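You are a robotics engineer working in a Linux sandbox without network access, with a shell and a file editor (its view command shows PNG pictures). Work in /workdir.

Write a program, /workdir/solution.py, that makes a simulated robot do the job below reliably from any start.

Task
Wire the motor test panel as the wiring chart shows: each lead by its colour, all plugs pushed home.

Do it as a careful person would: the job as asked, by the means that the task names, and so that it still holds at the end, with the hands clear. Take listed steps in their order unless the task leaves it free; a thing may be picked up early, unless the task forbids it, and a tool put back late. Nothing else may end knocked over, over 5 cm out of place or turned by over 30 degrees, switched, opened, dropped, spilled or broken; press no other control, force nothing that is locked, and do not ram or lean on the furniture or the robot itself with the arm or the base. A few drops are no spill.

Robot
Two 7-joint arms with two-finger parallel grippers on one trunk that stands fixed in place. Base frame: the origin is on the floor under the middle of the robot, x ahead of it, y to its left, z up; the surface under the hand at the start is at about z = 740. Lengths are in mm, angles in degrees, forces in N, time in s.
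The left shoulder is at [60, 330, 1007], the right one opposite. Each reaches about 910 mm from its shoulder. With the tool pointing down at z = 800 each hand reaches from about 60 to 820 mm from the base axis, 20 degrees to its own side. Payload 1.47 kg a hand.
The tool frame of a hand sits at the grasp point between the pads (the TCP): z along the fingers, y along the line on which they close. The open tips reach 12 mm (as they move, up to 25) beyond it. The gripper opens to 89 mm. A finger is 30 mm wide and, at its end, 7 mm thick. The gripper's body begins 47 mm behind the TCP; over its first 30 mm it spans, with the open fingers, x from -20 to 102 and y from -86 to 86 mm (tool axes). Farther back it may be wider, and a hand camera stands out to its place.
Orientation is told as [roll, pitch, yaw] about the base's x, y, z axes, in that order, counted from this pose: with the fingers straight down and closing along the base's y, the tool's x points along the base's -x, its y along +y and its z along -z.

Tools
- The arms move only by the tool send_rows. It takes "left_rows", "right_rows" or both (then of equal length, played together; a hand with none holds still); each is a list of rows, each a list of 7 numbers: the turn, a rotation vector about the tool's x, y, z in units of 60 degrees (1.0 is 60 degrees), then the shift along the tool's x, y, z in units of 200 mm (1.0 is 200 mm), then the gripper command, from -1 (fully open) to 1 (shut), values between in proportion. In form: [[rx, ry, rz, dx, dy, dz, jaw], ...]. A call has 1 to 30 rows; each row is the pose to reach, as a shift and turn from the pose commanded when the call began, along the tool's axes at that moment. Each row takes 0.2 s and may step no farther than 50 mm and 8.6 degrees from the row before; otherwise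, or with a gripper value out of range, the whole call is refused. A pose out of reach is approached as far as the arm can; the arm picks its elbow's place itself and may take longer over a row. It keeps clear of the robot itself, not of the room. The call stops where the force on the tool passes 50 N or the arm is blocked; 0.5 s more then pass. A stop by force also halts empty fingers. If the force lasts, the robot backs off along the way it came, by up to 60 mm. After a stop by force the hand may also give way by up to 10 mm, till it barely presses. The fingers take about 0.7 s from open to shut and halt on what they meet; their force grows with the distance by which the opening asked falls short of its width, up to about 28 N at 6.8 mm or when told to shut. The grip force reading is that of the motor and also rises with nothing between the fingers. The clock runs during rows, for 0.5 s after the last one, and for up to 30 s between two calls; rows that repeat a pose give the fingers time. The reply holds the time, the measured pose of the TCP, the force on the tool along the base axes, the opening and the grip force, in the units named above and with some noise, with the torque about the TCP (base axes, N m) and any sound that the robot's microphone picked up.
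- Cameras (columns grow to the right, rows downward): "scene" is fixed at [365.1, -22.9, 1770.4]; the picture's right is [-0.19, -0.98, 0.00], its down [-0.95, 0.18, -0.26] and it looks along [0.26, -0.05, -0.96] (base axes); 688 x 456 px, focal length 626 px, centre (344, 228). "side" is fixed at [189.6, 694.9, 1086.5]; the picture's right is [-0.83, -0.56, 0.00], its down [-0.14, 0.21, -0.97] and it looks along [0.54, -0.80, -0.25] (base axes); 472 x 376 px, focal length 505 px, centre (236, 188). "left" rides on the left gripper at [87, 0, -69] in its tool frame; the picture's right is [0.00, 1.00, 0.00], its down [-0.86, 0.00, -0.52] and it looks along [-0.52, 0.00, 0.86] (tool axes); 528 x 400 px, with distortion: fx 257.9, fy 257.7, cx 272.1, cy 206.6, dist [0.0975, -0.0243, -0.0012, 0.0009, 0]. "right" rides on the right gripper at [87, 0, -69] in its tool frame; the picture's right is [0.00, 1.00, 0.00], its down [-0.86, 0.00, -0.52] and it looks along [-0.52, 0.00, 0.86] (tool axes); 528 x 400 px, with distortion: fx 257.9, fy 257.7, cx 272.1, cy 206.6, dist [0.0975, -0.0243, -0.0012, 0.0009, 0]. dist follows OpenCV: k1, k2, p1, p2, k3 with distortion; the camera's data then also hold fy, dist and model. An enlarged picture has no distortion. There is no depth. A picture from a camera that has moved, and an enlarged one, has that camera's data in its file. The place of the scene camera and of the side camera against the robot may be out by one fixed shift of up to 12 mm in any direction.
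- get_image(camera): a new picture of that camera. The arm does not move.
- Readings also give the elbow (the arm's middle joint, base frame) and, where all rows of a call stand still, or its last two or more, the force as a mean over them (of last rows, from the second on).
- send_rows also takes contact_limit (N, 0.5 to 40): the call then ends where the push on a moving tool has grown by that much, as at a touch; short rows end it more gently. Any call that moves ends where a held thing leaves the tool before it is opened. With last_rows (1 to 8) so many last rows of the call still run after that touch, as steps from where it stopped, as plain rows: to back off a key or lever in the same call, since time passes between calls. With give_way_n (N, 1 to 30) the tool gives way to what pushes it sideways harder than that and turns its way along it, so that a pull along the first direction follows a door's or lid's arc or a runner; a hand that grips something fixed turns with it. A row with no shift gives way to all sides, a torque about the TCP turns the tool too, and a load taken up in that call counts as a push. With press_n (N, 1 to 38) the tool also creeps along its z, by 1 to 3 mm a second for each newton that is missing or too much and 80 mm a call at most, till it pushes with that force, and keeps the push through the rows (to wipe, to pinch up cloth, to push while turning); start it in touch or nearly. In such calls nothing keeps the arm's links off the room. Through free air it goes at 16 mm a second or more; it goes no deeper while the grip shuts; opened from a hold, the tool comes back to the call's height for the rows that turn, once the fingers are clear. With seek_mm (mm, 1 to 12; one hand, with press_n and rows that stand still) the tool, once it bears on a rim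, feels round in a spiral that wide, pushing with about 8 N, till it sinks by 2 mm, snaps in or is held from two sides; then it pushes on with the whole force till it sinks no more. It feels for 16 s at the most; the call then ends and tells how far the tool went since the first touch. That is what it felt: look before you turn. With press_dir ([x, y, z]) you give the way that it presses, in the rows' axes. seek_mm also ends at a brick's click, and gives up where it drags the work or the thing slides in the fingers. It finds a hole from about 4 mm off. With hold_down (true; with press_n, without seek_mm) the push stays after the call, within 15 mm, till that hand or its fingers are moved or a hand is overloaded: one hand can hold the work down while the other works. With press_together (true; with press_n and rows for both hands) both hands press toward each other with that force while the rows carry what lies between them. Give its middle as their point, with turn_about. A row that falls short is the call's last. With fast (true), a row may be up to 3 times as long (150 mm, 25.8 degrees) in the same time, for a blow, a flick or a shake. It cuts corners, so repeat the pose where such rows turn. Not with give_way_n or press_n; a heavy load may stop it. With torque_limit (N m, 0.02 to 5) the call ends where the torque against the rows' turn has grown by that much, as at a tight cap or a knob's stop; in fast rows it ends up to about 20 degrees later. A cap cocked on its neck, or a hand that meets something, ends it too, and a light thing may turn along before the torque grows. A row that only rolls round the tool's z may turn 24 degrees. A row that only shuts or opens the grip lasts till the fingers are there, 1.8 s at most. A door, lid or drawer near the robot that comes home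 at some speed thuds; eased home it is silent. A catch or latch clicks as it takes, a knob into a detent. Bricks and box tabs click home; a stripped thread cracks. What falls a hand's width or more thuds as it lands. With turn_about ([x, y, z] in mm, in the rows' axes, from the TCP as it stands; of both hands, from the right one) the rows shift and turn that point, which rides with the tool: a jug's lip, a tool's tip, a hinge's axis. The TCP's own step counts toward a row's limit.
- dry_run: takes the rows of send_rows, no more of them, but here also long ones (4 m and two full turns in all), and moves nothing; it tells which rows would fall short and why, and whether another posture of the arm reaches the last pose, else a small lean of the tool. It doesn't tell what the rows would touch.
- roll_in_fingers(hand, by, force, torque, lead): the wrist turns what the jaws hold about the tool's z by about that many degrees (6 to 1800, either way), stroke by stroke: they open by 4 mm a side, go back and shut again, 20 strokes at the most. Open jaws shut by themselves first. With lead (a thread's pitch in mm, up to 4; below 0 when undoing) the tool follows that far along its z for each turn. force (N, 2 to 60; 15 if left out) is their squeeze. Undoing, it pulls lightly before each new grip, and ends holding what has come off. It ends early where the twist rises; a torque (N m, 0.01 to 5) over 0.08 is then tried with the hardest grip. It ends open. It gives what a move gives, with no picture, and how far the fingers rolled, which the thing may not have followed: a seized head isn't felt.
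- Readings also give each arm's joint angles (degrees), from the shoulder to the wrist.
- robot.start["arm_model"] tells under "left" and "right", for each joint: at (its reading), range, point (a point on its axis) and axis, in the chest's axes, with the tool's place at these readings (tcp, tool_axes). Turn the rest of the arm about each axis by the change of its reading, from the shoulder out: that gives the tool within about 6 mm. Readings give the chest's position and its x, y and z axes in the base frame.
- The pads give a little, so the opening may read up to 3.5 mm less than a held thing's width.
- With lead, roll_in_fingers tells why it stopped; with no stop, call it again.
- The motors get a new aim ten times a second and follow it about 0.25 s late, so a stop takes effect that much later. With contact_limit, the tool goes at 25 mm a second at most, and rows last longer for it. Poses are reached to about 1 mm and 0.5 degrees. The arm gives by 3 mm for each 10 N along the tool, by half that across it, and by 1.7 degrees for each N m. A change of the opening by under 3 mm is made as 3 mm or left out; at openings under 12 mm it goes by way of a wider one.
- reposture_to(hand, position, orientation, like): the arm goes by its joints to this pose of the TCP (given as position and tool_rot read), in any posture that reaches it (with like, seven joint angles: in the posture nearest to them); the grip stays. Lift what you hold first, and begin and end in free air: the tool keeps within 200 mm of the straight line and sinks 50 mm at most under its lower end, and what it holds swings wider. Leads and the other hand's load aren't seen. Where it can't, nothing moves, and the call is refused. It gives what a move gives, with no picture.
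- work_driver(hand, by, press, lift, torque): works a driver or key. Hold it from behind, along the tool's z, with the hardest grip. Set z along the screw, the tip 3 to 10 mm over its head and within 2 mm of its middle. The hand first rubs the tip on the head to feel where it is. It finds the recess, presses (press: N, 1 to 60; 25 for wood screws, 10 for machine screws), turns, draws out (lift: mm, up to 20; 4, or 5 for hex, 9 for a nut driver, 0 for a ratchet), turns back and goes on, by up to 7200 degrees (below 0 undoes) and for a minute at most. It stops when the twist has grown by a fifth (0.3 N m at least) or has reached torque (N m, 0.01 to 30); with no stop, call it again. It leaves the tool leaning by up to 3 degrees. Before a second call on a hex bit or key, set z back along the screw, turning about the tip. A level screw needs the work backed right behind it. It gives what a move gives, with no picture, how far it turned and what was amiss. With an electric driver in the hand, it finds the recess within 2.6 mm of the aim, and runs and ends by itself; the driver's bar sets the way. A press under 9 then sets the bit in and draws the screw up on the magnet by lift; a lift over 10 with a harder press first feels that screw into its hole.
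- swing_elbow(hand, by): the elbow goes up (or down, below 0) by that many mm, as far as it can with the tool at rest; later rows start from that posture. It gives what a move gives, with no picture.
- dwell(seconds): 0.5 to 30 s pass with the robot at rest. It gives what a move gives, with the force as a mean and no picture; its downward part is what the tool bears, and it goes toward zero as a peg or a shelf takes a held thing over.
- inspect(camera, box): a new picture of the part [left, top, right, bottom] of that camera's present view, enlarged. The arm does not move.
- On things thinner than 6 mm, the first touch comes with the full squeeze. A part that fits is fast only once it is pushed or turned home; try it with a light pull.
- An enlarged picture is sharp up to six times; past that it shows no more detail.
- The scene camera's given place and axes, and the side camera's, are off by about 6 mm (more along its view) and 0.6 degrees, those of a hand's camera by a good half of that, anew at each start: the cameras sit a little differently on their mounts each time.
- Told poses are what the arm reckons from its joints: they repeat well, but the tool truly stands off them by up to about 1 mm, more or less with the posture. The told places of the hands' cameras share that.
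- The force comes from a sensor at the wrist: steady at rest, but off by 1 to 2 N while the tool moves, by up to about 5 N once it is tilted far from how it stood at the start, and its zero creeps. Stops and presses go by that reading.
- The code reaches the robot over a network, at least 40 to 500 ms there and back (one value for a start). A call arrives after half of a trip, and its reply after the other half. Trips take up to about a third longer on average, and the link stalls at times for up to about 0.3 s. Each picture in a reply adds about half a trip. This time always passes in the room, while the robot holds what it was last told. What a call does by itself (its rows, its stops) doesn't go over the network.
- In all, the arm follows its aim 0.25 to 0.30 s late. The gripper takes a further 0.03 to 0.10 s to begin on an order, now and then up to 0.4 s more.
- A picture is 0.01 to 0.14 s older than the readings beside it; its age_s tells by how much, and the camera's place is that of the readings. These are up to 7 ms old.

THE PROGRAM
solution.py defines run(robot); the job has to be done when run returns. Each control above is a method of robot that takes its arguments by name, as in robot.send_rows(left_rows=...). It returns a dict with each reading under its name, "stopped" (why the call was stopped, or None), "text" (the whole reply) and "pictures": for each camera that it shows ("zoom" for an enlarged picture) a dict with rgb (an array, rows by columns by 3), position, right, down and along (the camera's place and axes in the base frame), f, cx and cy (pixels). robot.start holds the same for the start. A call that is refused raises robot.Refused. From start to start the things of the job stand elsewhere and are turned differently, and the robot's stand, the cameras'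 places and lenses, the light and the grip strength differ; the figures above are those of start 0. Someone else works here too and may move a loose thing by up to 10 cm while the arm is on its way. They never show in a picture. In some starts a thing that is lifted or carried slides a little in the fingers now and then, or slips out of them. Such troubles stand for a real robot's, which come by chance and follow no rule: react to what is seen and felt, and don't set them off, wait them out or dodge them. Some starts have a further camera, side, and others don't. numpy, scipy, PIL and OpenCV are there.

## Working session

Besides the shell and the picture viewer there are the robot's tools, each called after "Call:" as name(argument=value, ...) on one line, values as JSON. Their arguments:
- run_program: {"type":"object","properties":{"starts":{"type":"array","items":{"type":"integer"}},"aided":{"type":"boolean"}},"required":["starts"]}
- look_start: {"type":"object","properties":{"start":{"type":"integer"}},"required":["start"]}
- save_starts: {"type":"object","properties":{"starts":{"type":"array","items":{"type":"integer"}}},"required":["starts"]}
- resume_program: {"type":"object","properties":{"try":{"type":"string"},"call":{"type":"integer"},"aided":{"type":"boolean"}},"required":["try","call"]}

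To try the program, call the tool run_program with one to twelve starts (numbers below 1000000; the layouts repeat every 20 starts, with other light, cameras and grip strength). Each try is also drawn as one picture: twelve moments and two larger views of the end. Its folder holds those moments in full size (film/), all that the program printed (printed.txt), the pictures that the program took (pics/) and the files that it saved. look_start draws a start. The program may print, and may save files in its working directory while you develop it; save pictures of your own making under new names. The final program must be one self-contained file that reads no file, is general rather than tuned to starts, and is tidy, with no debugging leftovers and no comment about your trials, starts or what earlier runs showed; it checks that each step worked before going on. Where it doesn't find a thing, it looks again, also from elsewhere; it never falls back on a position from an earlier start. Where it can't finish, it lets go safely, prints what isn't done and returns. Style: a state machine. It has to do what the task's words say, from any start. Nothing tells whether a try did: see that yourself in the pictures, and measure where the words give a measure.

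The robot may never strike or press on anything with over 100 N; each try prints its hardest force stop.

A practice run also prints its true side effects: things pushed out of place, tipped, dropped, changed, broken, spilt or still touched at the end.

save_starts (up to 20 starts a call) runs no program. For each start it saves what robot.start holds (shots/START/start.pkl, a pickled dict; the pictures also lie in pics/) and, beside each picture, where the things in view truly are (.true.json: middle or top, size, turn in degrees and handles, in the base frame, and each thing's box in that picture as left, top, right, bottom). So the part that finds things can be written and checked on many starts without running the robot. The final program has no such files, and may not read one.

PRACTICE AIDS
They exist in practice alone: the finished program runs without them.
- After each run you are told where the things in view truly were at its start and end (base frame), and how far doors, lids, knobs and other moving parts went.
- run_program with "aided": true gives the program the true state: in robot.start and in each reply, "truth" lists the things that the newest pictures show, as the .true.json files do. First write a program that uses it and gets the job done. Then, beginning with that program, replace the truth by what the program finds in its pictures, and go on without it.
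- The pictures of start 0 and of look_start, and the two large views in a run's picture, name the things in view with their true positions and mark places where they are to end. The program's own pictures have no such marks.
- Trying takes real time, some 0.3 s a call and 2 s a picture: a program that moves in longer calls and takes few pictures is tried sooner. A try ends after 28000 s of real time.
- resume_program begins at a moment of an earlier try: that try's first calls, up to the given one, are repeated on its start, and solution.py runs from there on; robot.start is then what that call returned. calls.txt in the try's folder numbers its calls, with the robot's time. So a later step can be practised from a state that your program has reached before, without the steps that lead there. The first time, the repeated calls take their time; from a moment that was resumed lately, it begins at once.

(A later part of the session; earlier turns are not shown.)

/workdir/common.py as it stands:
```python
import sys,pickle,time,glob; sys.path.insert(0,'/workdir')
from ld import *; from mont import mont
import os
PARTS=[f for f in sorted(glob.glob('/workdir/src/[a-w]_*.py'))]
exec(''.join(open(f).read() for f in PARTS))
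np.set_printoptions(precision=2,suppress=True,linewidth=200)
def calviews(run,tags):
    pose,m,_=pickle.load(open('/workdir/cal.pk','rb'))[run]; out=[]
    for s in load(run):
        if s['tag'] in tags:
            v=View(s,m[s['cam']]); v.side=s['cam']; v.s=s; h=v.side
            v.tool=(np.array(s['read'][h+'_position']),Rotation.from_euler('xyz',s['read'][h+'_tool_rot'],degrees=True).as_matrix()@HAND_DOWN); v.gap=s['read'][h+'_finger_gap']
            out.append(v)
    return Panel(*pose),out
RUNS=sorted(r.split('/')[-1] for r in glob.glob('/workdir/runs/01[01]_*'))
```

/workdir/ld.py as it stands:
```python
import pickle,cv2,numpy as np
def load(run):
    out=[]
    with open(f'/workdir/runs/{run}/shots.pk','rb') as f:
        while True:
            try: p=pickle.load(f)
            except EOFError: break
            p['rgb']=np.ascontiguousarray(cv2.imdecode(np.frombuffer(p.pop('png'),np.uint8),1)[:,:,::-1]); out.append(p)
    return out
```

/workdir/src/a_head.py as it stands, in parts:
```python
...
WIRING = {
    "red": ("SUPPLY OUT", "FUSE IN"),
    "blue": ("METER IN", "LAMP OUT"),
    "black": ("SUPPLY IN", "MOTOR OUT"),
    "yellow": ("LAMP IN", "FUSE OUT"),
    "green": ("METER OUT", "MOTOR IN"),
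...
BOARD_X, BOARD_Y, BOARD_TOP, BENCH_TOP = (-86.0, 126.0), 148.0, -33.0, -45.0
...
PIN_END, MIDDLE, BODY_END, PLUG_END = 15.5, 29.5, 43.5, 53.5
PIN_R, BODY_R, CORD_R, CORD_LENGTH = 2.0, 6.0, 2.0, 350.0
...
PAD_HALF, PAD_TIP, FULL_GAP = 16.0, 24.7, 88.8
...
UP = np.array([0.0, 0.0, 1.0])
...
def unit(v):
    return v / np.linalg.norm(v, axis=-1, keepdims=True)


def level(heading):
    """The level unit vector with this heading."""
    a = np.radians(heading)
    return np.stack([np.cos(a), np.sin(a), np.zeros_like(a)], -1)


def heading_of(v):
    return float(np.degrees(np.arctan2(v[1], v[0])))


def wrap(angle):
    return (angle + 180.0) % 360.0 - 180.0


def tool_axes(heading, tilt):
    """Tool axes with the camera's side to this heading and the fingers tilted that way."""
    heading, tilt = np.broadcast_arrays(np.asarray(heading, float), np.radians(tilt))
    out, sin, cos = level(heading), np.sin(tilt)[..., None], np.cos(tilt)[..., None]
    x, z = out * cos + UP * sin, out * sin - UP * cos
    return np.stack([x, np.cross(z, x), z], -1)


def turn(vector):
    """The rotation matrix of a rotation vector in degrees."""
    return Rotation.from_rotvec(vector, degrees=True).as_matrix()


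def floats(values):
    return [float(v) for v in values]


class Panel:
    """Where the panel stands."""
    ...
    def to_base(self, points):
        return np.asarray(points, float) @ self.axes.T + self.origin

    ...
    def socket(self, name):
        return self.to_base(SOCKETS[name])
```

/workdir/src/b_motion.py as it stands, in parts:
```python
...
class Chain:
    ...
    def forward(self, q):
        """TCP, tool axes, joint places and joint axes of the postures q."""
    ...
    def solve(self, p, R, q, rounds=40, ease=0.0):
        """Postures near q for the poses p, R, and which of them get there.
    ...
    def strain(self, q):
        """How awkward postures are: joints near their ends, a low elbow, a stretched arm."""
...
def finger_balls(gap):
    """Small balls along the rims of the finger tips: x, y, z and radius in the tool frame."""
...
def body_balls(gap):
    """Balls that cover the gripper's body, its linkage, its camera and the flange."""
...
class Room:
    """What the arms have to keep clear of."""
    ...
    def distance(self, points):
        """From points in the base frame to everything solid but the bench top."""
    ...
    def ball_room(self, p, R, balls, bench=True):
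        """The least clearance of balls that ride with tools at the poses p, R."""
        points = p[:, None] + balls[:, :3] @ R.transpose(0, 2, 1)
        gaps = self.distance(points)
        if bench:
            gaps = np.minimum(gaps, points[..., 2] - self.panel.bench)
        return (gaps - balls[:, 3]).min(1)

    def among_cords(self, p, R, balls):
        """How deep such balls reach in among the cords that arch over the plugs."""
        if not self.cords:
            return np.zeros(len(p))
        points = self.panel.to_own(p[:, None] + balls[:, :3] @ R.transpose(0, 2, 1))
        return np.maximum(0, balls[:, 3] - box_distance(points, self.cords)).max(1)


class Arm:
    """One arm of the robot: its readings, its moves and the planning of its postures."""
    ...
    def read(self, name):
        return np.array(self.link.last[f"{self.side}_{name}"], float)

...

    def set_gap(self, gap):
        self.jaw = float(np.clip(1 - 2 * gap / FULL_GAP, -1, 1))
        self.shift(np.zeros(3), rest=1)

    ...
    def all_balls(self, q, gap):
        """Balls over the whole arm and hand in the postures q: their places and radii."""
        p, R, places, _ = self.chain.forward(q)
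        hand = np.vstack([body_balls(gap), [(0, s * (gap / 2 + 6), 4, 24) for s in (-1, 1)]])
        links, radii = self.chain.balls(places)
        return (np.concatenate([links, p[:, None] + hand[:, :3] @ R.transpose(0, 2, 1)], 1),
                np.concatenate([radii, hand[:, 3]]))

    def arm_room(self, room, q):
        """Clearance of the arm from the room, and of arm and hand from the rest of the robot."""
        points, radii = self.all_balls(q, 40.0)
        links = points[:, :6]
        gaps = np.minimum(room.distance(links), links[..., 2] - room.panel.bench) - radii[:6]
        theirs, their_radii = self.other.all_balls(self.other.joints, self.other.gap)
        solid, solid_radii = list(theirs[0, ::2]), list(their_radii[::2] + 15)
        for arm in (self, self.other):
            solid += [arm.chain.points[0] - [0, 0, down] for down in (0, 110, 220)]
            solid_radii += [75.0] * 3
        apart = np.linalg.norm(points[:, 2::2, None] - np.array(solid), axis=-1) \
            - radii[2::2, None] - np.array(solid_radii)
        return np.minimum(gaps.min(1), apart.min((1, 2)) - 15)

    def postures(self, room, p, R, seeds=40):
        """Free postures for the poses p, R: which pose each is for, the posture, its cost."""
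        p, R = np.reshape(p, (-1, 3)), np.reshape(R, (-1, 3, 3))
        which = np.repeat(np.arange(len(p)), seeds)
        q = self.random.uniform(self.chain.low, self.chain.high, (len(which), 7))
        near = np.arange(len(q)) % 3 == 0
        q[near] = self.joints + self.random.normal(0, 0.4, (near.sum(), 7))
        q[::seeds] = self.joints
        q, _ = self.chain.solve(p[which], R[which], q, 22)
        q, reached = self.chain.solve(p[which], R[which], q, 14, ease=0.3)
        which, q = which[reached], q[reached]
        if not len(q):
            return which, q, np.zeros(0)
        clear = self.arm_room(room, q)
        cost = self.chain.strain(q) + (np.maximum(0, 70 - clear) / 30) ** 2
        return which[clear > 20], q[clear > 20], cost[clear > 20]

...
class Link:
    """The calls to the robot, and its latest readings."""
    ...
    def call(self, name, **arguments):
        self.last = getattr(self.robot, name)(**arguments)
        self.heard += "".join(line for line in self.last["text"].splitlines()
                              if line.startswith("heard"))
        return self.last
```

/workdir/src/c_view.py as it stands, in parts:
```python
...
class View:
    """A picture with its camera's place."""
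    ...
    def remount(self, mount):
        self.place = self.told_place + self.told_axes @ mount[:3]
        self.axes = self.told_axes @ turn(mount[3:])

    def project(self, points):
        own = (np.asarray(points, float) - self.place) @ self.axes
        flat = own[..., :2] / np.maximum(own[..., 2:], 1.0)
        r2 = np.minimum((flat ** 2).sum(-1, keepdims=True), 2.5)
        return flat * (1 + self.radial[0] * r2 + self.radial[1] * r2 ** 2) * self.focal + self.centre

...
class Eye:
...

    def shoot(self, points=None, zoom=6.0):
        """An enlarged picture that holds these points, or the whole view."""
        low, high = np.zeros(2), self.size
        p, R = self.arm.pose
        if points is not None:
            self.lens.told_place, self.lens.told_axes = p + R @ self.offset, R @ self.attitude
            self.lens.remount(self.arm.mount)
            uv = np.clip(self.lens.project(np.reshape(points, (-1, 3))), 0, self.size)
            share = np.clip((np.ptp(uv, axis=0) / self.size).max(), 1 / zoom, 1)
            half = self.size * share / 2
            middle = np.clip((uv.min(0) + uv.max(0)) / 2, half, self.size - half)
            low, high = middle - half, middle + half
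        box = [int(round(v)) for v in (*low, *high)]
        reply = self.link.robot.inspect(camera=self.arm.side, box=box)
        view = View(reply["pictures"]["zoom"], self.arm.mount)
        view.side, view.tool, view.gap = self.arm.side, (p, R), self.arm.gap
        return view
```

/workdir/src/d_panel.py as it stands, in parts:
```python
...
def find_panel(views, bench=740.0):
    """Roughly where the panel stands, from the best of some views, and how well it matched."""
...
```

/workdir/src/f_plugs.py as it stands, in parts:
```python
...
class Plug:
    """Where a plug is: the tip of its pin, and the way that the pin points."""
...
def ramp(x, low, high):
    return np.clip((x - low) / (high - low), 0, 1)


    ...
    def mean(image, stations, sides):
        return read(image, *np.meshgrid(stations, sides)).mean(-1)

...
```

```bash
cd /workdir && python3 - <<'E'
s=open('src/c_view.py').read()
a=s.index('    def shoot(')
s=s[:a]+'''    def crop(self, low, high):
        box = [int(round(v)) for v in (*low, *high)]
        reply = self.link.robot.inspect(camera=self.arm.side, box=box)
        view = View(reply["pictures"]["zoom"], self.arm.mount)
        view.side = self.arm.side
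        return view

    def shoot(self, points, zoom=6.0):
        """An enlarged picture that holds these points."""
        p, R = self.arm.pose
        self.lens.told_place, self.lens.told_axes = p + R @ self.offset, R @ self.attitude
        self.lens.remount(self.arm.mount)
        uv = np.clip(self.lens.project(np.reshape(points, (-1, 3))), 0, self.size)
        half = self.size * np.clip((np.ptp(uv, axis=0) / self.size).max(), 1 / zoom, 1) / 2
        middle = np.clip((uv.min(0) + uv.max(0)) / 2, half, self.size - half)
        return self.crop(middle - half, middle + half)

    def overview(self):
        """The whole view at twice the sharpness, pieced together from its quarters."""
        quarter, size = self.size * 0.54, (2 * self.size).astype(int)
        focal, centre = 2.08 * self.lens.focal[0], 2 * self.lens.centre
        canvas = np.zeros((size[1], size[0], 3), np.uint8)
        for corner in ((0, 0), (1, 0), (0, 1), (1, 1)):
            low = (self.size - quarter) * corner
            view = self.crop(low, low + quarter)
            scale = focal / view.focal[0]
            warp = np.column_stack([np.eye(2) * scale, centre - scale * view.centre])
            cv2.warpAffine(view.rgb, warp, canvas.shape[1::-1], canvas,
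                           borderMode=cv2.BORDER_TRANSPARENT)
        view.rgb, view.focal, view.centre = canvas, np.full(2, focal), centre
        return view


'''
open('src/c_view.py','w').write(s)

s=open('src/b_motion.py').read()
s=s.replace('''    def set_gap(self, gap):''','''    def trace(self, places, axes, **options):
        """Go through some poses in one call; True if not stopped."""
        here, start = self.pose
        rows, p, R = [], here, start
        for goal, goal_axes in zip(places, axes):
            spin = Rotation.from_matrix(goal_axes @ R.T).as_rotvec(degrees=True)
            n = int(np.ceil(max(np.linalg.norm(goal - p) / 40, np.linalg.norm(spin) / 8, 1)))
            for share in np.arange(1, n + 1) / n:
                turned = Rotation.from_matrix(start.T @ turn(spin * share) @ R)
                rows.append(floats([*turned.as_rotvec(degrees=True) / 60,
                                    *(p + (goal - p) * share - here) @ start / 200, self.jaw]))
            p, R = goal, goal_axes
        reply = self.link.call("send_rows", **{f"{self.side}_rows": rows[:30]}, **options)
        return not reply["stopped"]

    def set_gap(self, gap):''')
open('src/b_motion.py','w').write(s)
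E
cat > src/g_plan.py <<'E'
# ---------------------------------------------------------------- planning

LEAN_GAP, HELD_GAP, RELEASE_GAP = 26.0, 12.0, 23.0
LIFT, HOVER = 45.0, 26.0


@dataclass
class Hold:
    """How a plug sits in the hand: the tip of its pin and its axis, in the tool frame."""
    tip: np.ndarray
    axis: np.ndarray

    @classmethod
    def of(cls, plug, p, R):
        return cls((plug.tip - p) @ R, plug.axis @ R)

    def plug(self, colour, p, R):
        return Plug(colour, p + R @ self.tip, R @ self.axis)

    def balls(self):
        stations = np.array([3.0, 20, 38, 52])[:, None]
        return np.column_stack([self.tip - stations * self.axis, [3, 7, 7, 5]])

    def upright(self, headings):
        """Tool axes that stand the plug on its pin, with the camera to these headings."""
        R = tool_axes(headings, -np.degrees(np.arctan2(self.axis[0], self.axis[2])))
        return Rotation.from_rotvec(np.cross(R @ self.axis, -UP)).as_matrix() @ R


@dataclass
class Grasp:
    """A way to take a plug: leaning by an angle to its axis, or from above (90) at a station."""
    angle: float
    station: float = MIDDLE
    flipped: bool = False
    gap: float = LEAN_GAP
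    cost: float = 0.0

    @property
    def leaning(self):
        return self.angle < 90

    def pose(self, plug):
        side = unit(np.cross(UP, plug.axis))
        frame = np.column_stack([plug.axis, side, np.cross(plug.axis, side)])
        R = frame @ tool_axes(180 * self.flipped, 90 - self.angle)
        if not self.leaning:
            return plug.at(self.station) - 1.6 * frame[:, 2] - R[:, 2] * PAD_TIP, R
        station = PIN_END + 1.8 + 2 * PAD_HALF * np.sin(np.radians(self.angle))
        return plug.at(station) - 5.2 * frame[:, 2] - R @ [-PAD_HALF, 0, PAD_TIP], R

    def fits(self, room, plug):
        """Whether the open hand has room there and on its way down."""
        p, R = self.pose(plug)
        p, R = p + np.outer([0, 15, LIFT], UP), np.tile(R, (3, 1, 1))
        return room.ball_room(p, R, finger_balls(self.gap), bench=False).min() > 0.7 \
            and room.ball_room(p, R, body_balls(self.gap)).min() > 5


@dataclass
class Way:
    """A planned carry: the tool's poses and the arm's postures along it."""
    places: np.ndarray
    axes: np.ndarray
    postures: np.ndarray
    cost: float


@dataclass
class Plan:
    """Which arm takes a plug and how; with a place if it is only to be laid out there."""
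    arm: Arm
    grasp: Grasp
    way: Way
    place: Plug = None


def ease(s, start, end):
    x = ramp(s, start, end)
    return 0.5 * x + 0.5 * x * x * (3 - 2 * x)


def carry_paths(hold, p0, R0, ends, end_axes, extras):
    """Candidate carries to some poses: their tool places, tool axes and costs."""
    s = np.linspace(0, 1, 21)
    rear = hold.tip - PLUG_END * hold.axis
    first, places, axes, costs = p0 + R0 @ rear, [], [], []
    timings = [((0, 1), (0, 1), 0.0), ((0, 0.6), (0.3, 1), 0.2), ((0.3, 1), (0, 0.65), 0.3)]
    for p1, R1, extra in zip(ends, end_axes, extras):
        last = p1 + R1 @ rear
        least = wrap(heading_of(R1[:, 1]) - heading_of(R0[:, 1]))
        for swing in [least] + [least - 360 * np.sign(least)] * (abs(least) > 110):
            tilt = Rotation.from_matrix(turn(-swing * UP) @ R1 @ R0.T).as_rotvec(degrees=True)
            for turning, going, slow in timings:
                share = ease(s, *turning)[:, None]
                R = turn(share * swing * UP) @ turn(share * tilt) @ R0
                for raised in (0.0, 45.0, 85.0):
                    going_to = going[1] - 0.12 * (raised > 0)
                    at = first + ease(s, going[0], going_to)[:, None] * (last - first)
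                    at[:, 2] = first[2] + ease(s, 0, 0.35) * (last[2] + raised - first[2]) \
                        - raised * ease(s, 0.8, 1)
                    places.append(at - R @ rear)
                    axes.append(R)
                    costs.append(extra + slow + raised / 60 + abs(swing) / 300)
    return np.array(places), np.array(axes), np.array(costs)


def best_carry(arm, room, hold, p0, R0, starts, start_costs, ends, end_axes, extras):
    """The best carry from any of some postures to any of some poses, or None."""
    if not len(ends) or not len(starts):
        return None
    places, axes, costs = carry_paths(hold, p0, R0, ends, end_axes, extras)
    balls = np.vstack([body_balls(HELD_GAP), finger_balls(HELD_GAP)[::5], hold.balls()])
    p, R = places[:, 2::2].reshape(-1, 3), axes[:, 2::2].reshape(-1, 3, 3)
    clear = room.ball_room(p, R, balls).reshape(len(places), -1).min(1)
    cords = room.among_cords(p, R, balls).reshape(len(places), -1)
    costs = costs + (cords[:, :-1].max(1) + cords.mean(1)) / 18 + np.maximum(0, 20 - clear) / 10
    free = np.flatnonzero(clear > 8)
    free = free[np.argsort(costs[free])[:600 // len(starts)]]
    path, start = (a.ravel() for a in np.meshgrid(free, np.arange(len(starts))))
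    cost, track = costs[path] + start_costs[start], starts[start][:, None]
    for k in range(1, places.shape[1]):
        if not len(path):
            return None
        q, reached = arm.chain.solve(places[path, k], axes[path, k], track[:, -1], 5, ease=0.12)
        jump = np.abs(q - track[:, -1]).max(1)
        keep = reached & (jump < 0.55)
        cost = cost + 0.04 * arm.chain.strain(q) + 0.6 * jump ** 2
        path, cost, track = path[keep], cost[keep], np.concatenate([track, q[:, None]], 1)[keep]
    if not len(path):
        return None
    cost = cost + 0.5 * arm.chain.strain(track[:, -1])
    for k in np.argsort(cost)[:40]:
        if arm.arm_room(room, track[k, ::2], alone=True).min() > 15:
            return Way(places[path[k]], axes[path[k]], track[k], float(cost[k]))
    return None


def insertion_poses(room, hold, socket):
    """Hand poses over a socket from which a held plug can be pushed home, and their costs."""
    R = hold.upright(np.arange(0.0, 360.0, 15.0))
    home = room.panel.socket(socket) - UP * PIN_END - R @ hold.tip
    body, fingers = body_balls(RELEASE_GAP), finger_balls(RELEASE_GAP)
    clear = np.minimum(room.ball_room(home, R, body), room.ball_room(home - 70 * R[..., 2], R, body))
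    snug = room.ball_room(home, R, fingers + [0, 0, -3, 0])
    costs = np.maximum(0, 25 - clear) / 12 + np.maximum(0, 4 - snug) / 4 \
        + room.among_cords(home, R, body) / 15
    good = (clear > 6) & (snug > 0)
    return (home + UP * (PIN_END + HOVER))[good], R[good], costs[good]


def in_reach(arm, p, R):
    """A quick test of poses: whether the wrist would be within the arm's span."""
    tcp, tool, places, _ = arm.chain.forward(arm.chain.zero)
    wrist = p + R @ ((places[0, 5] - tcp[0]) @ tool[0])
    span = np.linalg.norm(wrist - places[0, 0], axis=-1)
    return (span < 640) & (span > 200)


def grasp_postures(arm, room, p, R):
    """A few different postures from which the hand can go down to a grasp, and their costs."""
    _, q, cost = arm.postures(room, p + UP * LIFT, R, alone=True)
    if not len(q):
        return q, cost
    down, reached = arm.chain.solve(p, R, q, 5)
    cost = 0.5 * (cost + arm.chain.strain(down)) + 0.1 * np.abs(q - arm.joints).max(1)
    chosen = []
    for k in np.argsort(cost):
        if reached[k] and len(chosen) < 3 and all(np.abs(q[k] - q[c]).max() > 1 for c in chosen):
            chosen.append(k)
    return q[chosen], cost[chosen]


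def plan_grasp(arm, room, plug, grasp, goals):
    """The best carry after that grasp; goals gives the end poses and their costs for a hold."""
    p, R = grasp.pose(plug)
    if not in_reach(arm, p, R):
        return None
    hold = Hold.of(plug, p, R)
    ends, end_axes, extras = goals(hold)
    near = in_reach(arm, ends, end_axes)
    if not near.any():
        return None
    starts, costs = grasp_postures(arm, room, p, R)
    way = best_carry(arm, room, hold, p + UP * LIFT, R, starts, costs + grasp.cost,
                     ends[near], end_axes[near], extras[near])
    return way and Plan(arm, grasp, way)


def cheapest(plans):
    return min((plan for plan in plans if plan), key=lambda plan: plan.way.cost, default=None)


def plan_insertion(arms, room, plug, socket):
    """A plan that takes a lying plug straight to its socket, or None."""
    best = None
    for grasp in (Grasp(35), Grasp(30, cost=0.8), Grasp(42, cost=1.2), Grasp(35, gap=20, cost=1.5)):
        if (best is None or best.way.cost > grasp.cost + 3) and grasp.fits(room, plug):
            best = cheapest([best] + [
                plan_grasp(arm, room, plug, grasp,
                           lambda hold: insertion_poses(room, hold, socket)) for arm in arms])
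    return best


def laying_places(arms, room, plug, anchor, clutter):
    """Places on the bench from which a plug could be taken leaning, the handiest first."""
    panel = room.panel
    spots = [(x, y) for x in range(-290, 100, 35) for y in range(-385, 386, 35)
             if x < BOARD_X[0] - 50 or abs(y) > BOARD_Y + 50]
    headings = np.arange(0.0, 360.0, 30.0)
    middle = np.repeat(panel.to_base([(x, y, BENCH_TOP + BODY_R) for x, y in spots]),
                       len(headings), axis=0)
    axis = level(np.tile(headings, len(spots)))
    p, R = Grasp(35).pose(Plug("", np.array([MIDDLE, 0, 0]), level(0.0)))
    spin = turn(np.outer(np.tile(headings, len(spots)), UP))
    p, R = middle + spin @ p, spin @ R
    good = np.any([in_reach(arm, p - 25 * R[..., 2], R) for arm in arms], axis=0)
    rear = middle - axis * (PLUG_END - MIDDLE)
    if anchor is not None:
        good &= np.linalg.norm((rear - anchor)[:, :2], axis=1) < CORD_LENGTH - 95
    good[good] = (room.ball_room(p[good], R[good], body_balls(LEAN_GAP), bench=False) > 22) \
        & (room.distance(middle[good]) > 48)
    middle, axis, rear = middle[good], axis[good], rear[good]
    source = plug.at(PLUG_END + 60) if anchor is None else anchor
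    along, across = (a.reshape(-1, 1) for a in np.meshgrid(np.arange(-60, 41, 10), [-24, -12, 0, 12, 24]))
    ground = middle[:, None] + along * axis[:, None] + across * np.cross(UP, axis)[:, None]
    moved = np.linalg.norm(middle - plug.middle, axis=1)
    costs = moved / 130 + 9 * clutter(ground).mean(1) \
        + 1.2 * (1 - (unit(rear - source) * axis).sum(1)) \
        + np.maximum(0, np.linalg.norm(middle - panel.origin, axis=1) - 230) / 90 \
        + np.maximum(0, 330 - middle[:, 0]) / 40 + 3 * (moved < 25)
    order = np.argsort(costs)
    return [(Plug(plug.colour, middle[k] + MIDDLE * axis[k], axis[k]), costs[k]) for k in order]


def laying_pose(grasp, hold, place):
    """The hand's pose that lays a held plug level at a place."""
    R = grasp.pose(place)[1]
    R = Rotation.from_rotvec(np.cross(R @ hold.axis, place.axis)).as_matrix() @ R
    return place.tip - R @ hold.tip, R


def laying_goals(grasp, place):
    """Where a carry to a place ends: behind it and above it, so that the cord trails."""
    def goals(hold):
        p, R = laying_pose(grasp, hold, place)
        return (p - 45 * place.axis + UP * LIFT)[None], R[None], np.zeros(1)
    return goals


def plan_laying(arms, room, plug, socket, anchor, clutter, grasps):
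    """A plan that lays a plug where it can be taken to its socket from, or None."""
    grasps = [grasp for grasp in grasps if grasp.fits(room, plug)]
    best, tried, good = None, [], 0
    for place, cost in laying_places(arms, room, plug, anchor, clutter) if grasps else []:
        if any(place.axis @ other.axis > 0.99 and np.linalg.norm(place.tip - other.tip) < 75
               for other in tried):
            continue
        tried.append(place)
        onward = cheapest(plan_grasp(arm, room, place, Grasp(35),
                                     lambda hold: insertion_poses(room, hold, socket))
                          for arm in arms)
        plan = onward and cheapest(plan_grasp(arm, room, plug, grasp, laying_goals(grasp, place))
                                   for arm in arms for grasp in grasps[:2])
        if plan:
            plan.place, plan.way.cost = place, cost + onward.way.cost + 0.5 * plan.way.cost
            best, good = cheapest([best, plan]), good + 1
        if good >= 3 or (best and onward and onward.way.cost < 2.5) or len(tried) > 30:
            break
    return best


E
python3 - <<'E'
s=open('/workdir/src/b_motion.py').read()
s=s.replace('''    def arm_room(self, room, q):
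        """Clearance of the arm from the room, and of arm and hand from the rest of the robot."""''','''    def arm_room(self, room, q, alone=False):
        """Clearance of the arm from the room, and of arm and hand from the rest of the robot.

        With alone, the other arm is taken to have made way."""''')
s=s.replace('''        theirs, their_radii = self.other.all_balls(self.other.joints, self.other.gap)
        solid, solid_radii = list(theirs[0, ::2]), list(their_radii[::2] + 15)
''','''        solid, solid_radii = [], []
        if not alone:
            theirs, their_radii = self.other.all_balls(self.other.joints, self.other.gap)
            solid, solid_radii = list(theirs[0, ::2]), list(their_radii[::2] + 15)
''')
s=s.replace('def postures(self, room, p, R, seeds=40):','def postures(self, room, p, R, seeds=40, alone=False):').replace('clear = self.arm_room(room, q)\n        cost = self','clear = self.arm_room(room, q, alone)\n        cost = self')
open('/workdir/src/b_motion.py','w').write(s)
E
cat > p1.py <<'E'
exec(open('common.py').read())
import json
class FakeRobot: pass
def setup(k):
    st=pickle.load(open(f'shots/{k}/start.pkl','rb')); r=FakeRobot(); r.start=st; link=Link(r)
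    L,Rr=Arm(link,'left'),Arm(link,'right'); L.other,Rr.other=Rr,L
    panel=find_panel([View(p) for p in st['pictures'].values()])[0]
    panel=Panel(round((panel.pose[0]-540)/50)*50+540,round((panel.pose[1]-20)/50)*50+20,785,0)
    T={}
    for f in glob.glob(f'shots/{k}/pics/*.true.json'):
        j=json.load(open(f)); j=j if isinstance(j,list) else j.get('things',j)
        for t in j:
            if t['name'].endswith('plug'): T[tuple(t['centre'])]=t
    return [L,Rr],panel,list(T.values())
if __name__=='__main__':
  for k in map(int,sys.argv[1:]):
    arms,panel,T=setup(k); print('start',k,panel.pose); filled=[]
    for c,socks in WIRING.items():
        for t,so in zip([t for t in T if t['name'].startswith(c)],socks):
            room=Room(panel,filled); a=level(t['yaw']-90); plug=Plug(c,np.array(t['centre'])+a*26.5,a)
            t0=time.time(); pl=plan_insertion(arms,room,plug,so); t1=time.time()
            s=f'  {c:6} {so:10} {plug.middle[:2].round()} h{heading_of(a):.0f}: '
            if pl: s+=f'{pl.arm.side} a{pl.grasp.angle} c{pl.way.cost:.1f} ->h{heading_of(pl.way.axes[-1][:,1])+90:.0f} zmax {pl.way.places[:,2].max():.0f}'
            s+=f' ({t1-t0:.1f}s)'
            if not pl or pl.way.cost>6:
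                pl=plan_laying(arms,room,plug,so,None,lambda g:np.zeros(g.shape[:-1]),[Grasp(90,MIDDLE,f) for f in(False,True)])
                s+=' LAY '+(f'{pl.arm.side} c{pl.way.cost:.1f} at {pl.place.middle[:2].round()} h{heading_of(pl.place.axis):.0f}' if pl else 'NONE')+f' ({time.time()-t1:.1f}s)'
            print(s,flush=True); filled.append(so)
E
export OMP_NUM_THREADS=1; python3 p1.py 0 1 7
```

```text
start 0 [640. -30. 785.   0.]
  red    SUPPLY OUT [ 501. -177.] h-180: right a42 c2.9 ->h180 zmax 882 (0.2s)
  red    FUSE IN    [ 501. -220.] h-180: right a35 c2.5 ->h180 zmax 881 (0.2s)
  blue   METER IN   [ 687. -235.] h163:  (0.0s) LAY right c3.8 at [ 560. -240.] h120 (0.3s)
  blue   LAMP OUT   [ 674. -276.] h163:  (0.0s) LAY right c3.1 at [ 560. -240.] h120 (0.5s)
  black  SUPPLY IN  [633. 300.] h-150:  (0.0s) LAY left c4.9 at [595. 180.] h-90 (0.7s)
  black  MOTOR OUT  [654. 264.] h-150:  (0.0s) LAY left c2.1 at [595. 180.] h-90 (0.6s)
  yellow LAMP IN    [477. 111.] h156:  (0.0s) LAY right c2.3 at [420.  40.] h-150 (0.6s)
  yellow FUSE OUT   [459.  72.] h156:  (0.0s) LAY left c2.1 at [420.  40.] h-150 (0.5s)
  green  METER OUT  [ 604. -389.] h174:  (0.0s) LAY right c3.3 at [ 560. -240.] h120 (0.5s)
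  green  MOTOR IN   [ 599. -432.] h174:  (0.0s) LAY right c4.0 at [ 560. -240.] h120 (0.3s)
start 1 [540. -80. 785.   0.]
  red    SUPPLY OUT [ 371. -246.] h156: right a35 c0.7 ->h195 zmax 881 (0.3s)
  red    FUSE IN    [ 356. -287.] h155: right a35 c0.3 ->h150 zmax 881 (0.4s)
  blue   METER IN   [ 555. -256.] h-168:  (0.0s) LAY right c2.6 at [ 425. -290.] h180 (0.4s)
  blue   LAMP OUT   [ 565. -298.] h-167:  (0.0s) LAY right c3.2 at [ 460. -290.] h150 (0.4s)
  black  SUPPLY IN  [432. 171.] h161: left a35 c3.8 ->h180 zmax 926 (0.1s)
  black  MOTOR OUT  [418. 130.] h161: right a35 c1.1 ->h150 zmax 881 (0.4s)
  yellow LAMP IN    [401.  58.] h152:  (0.0s) LAY right c1.6 at [390.  95.] h90 (0.8s)
  yellow FUSE OUT   [381.  20.] h152:  (0.0s) LAY right c3.3 at [390.  95.] h90 (0.8s)
  green  METER OUT  [ 431. -344.] h-155: right a35 c0.8 ->h240 zmax 881 (0.2s)
  green  MOTOR IN   [ 450. -389.] h-148: right a35 c5.1 ->h195 zmax 926 (0.6s)
start 7 [640.  70. 785.   0.]
  red    SUPPLY OUT [ 514. -215.] h156: right a35 c0.8 ->h150 zmax 881 (0.1s)
  red    FUSE IN    [ 496. -255.] h156: right a35 c1.4 ->h150 zmax 881 (0.1s)
  blue   METER IN   [474.  -0.] h-161:  (0.0s) LAY right c2.8 at [420.   0.] h150 (0.5s)
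  blue   LAMP OUT   [487. -41.] h-161:  (0.0s) LAY right c2.1 at [420.   0.] h150 (0.5s)
  black  SUPPLY IN  [500. 397.] h-153:  (0.0s) LAY left c4.9 at [490. 245.] h-120 (0.9s)
  black  MOTOR OUT  [520. 359.] h-153:  (0.0s) LAY left c1.5 at [560. 280.] h-90 (0.5s)
  yellow LAMP IN    [593. 287.] h-157:  (0.0s) LAY left c3.2 at [525. 280.] h-150 (0.3s)
  yellow FUSE OUT   [609. 247.] h-157:  (0.0s) LAY left c2.7 at [490. 245.] h-150 (0.4s)
  green  METER OUT  [ 600. -280.] h176:  (0.0s) LAY right c2.9 at [ 560. -140.] h120 (0.6s)
  green  MOTOR IN   [ 597. -322.] h175:  (0.0s) LAY right c3.5 at [ 595. -175.] h120 (0.3s)
```

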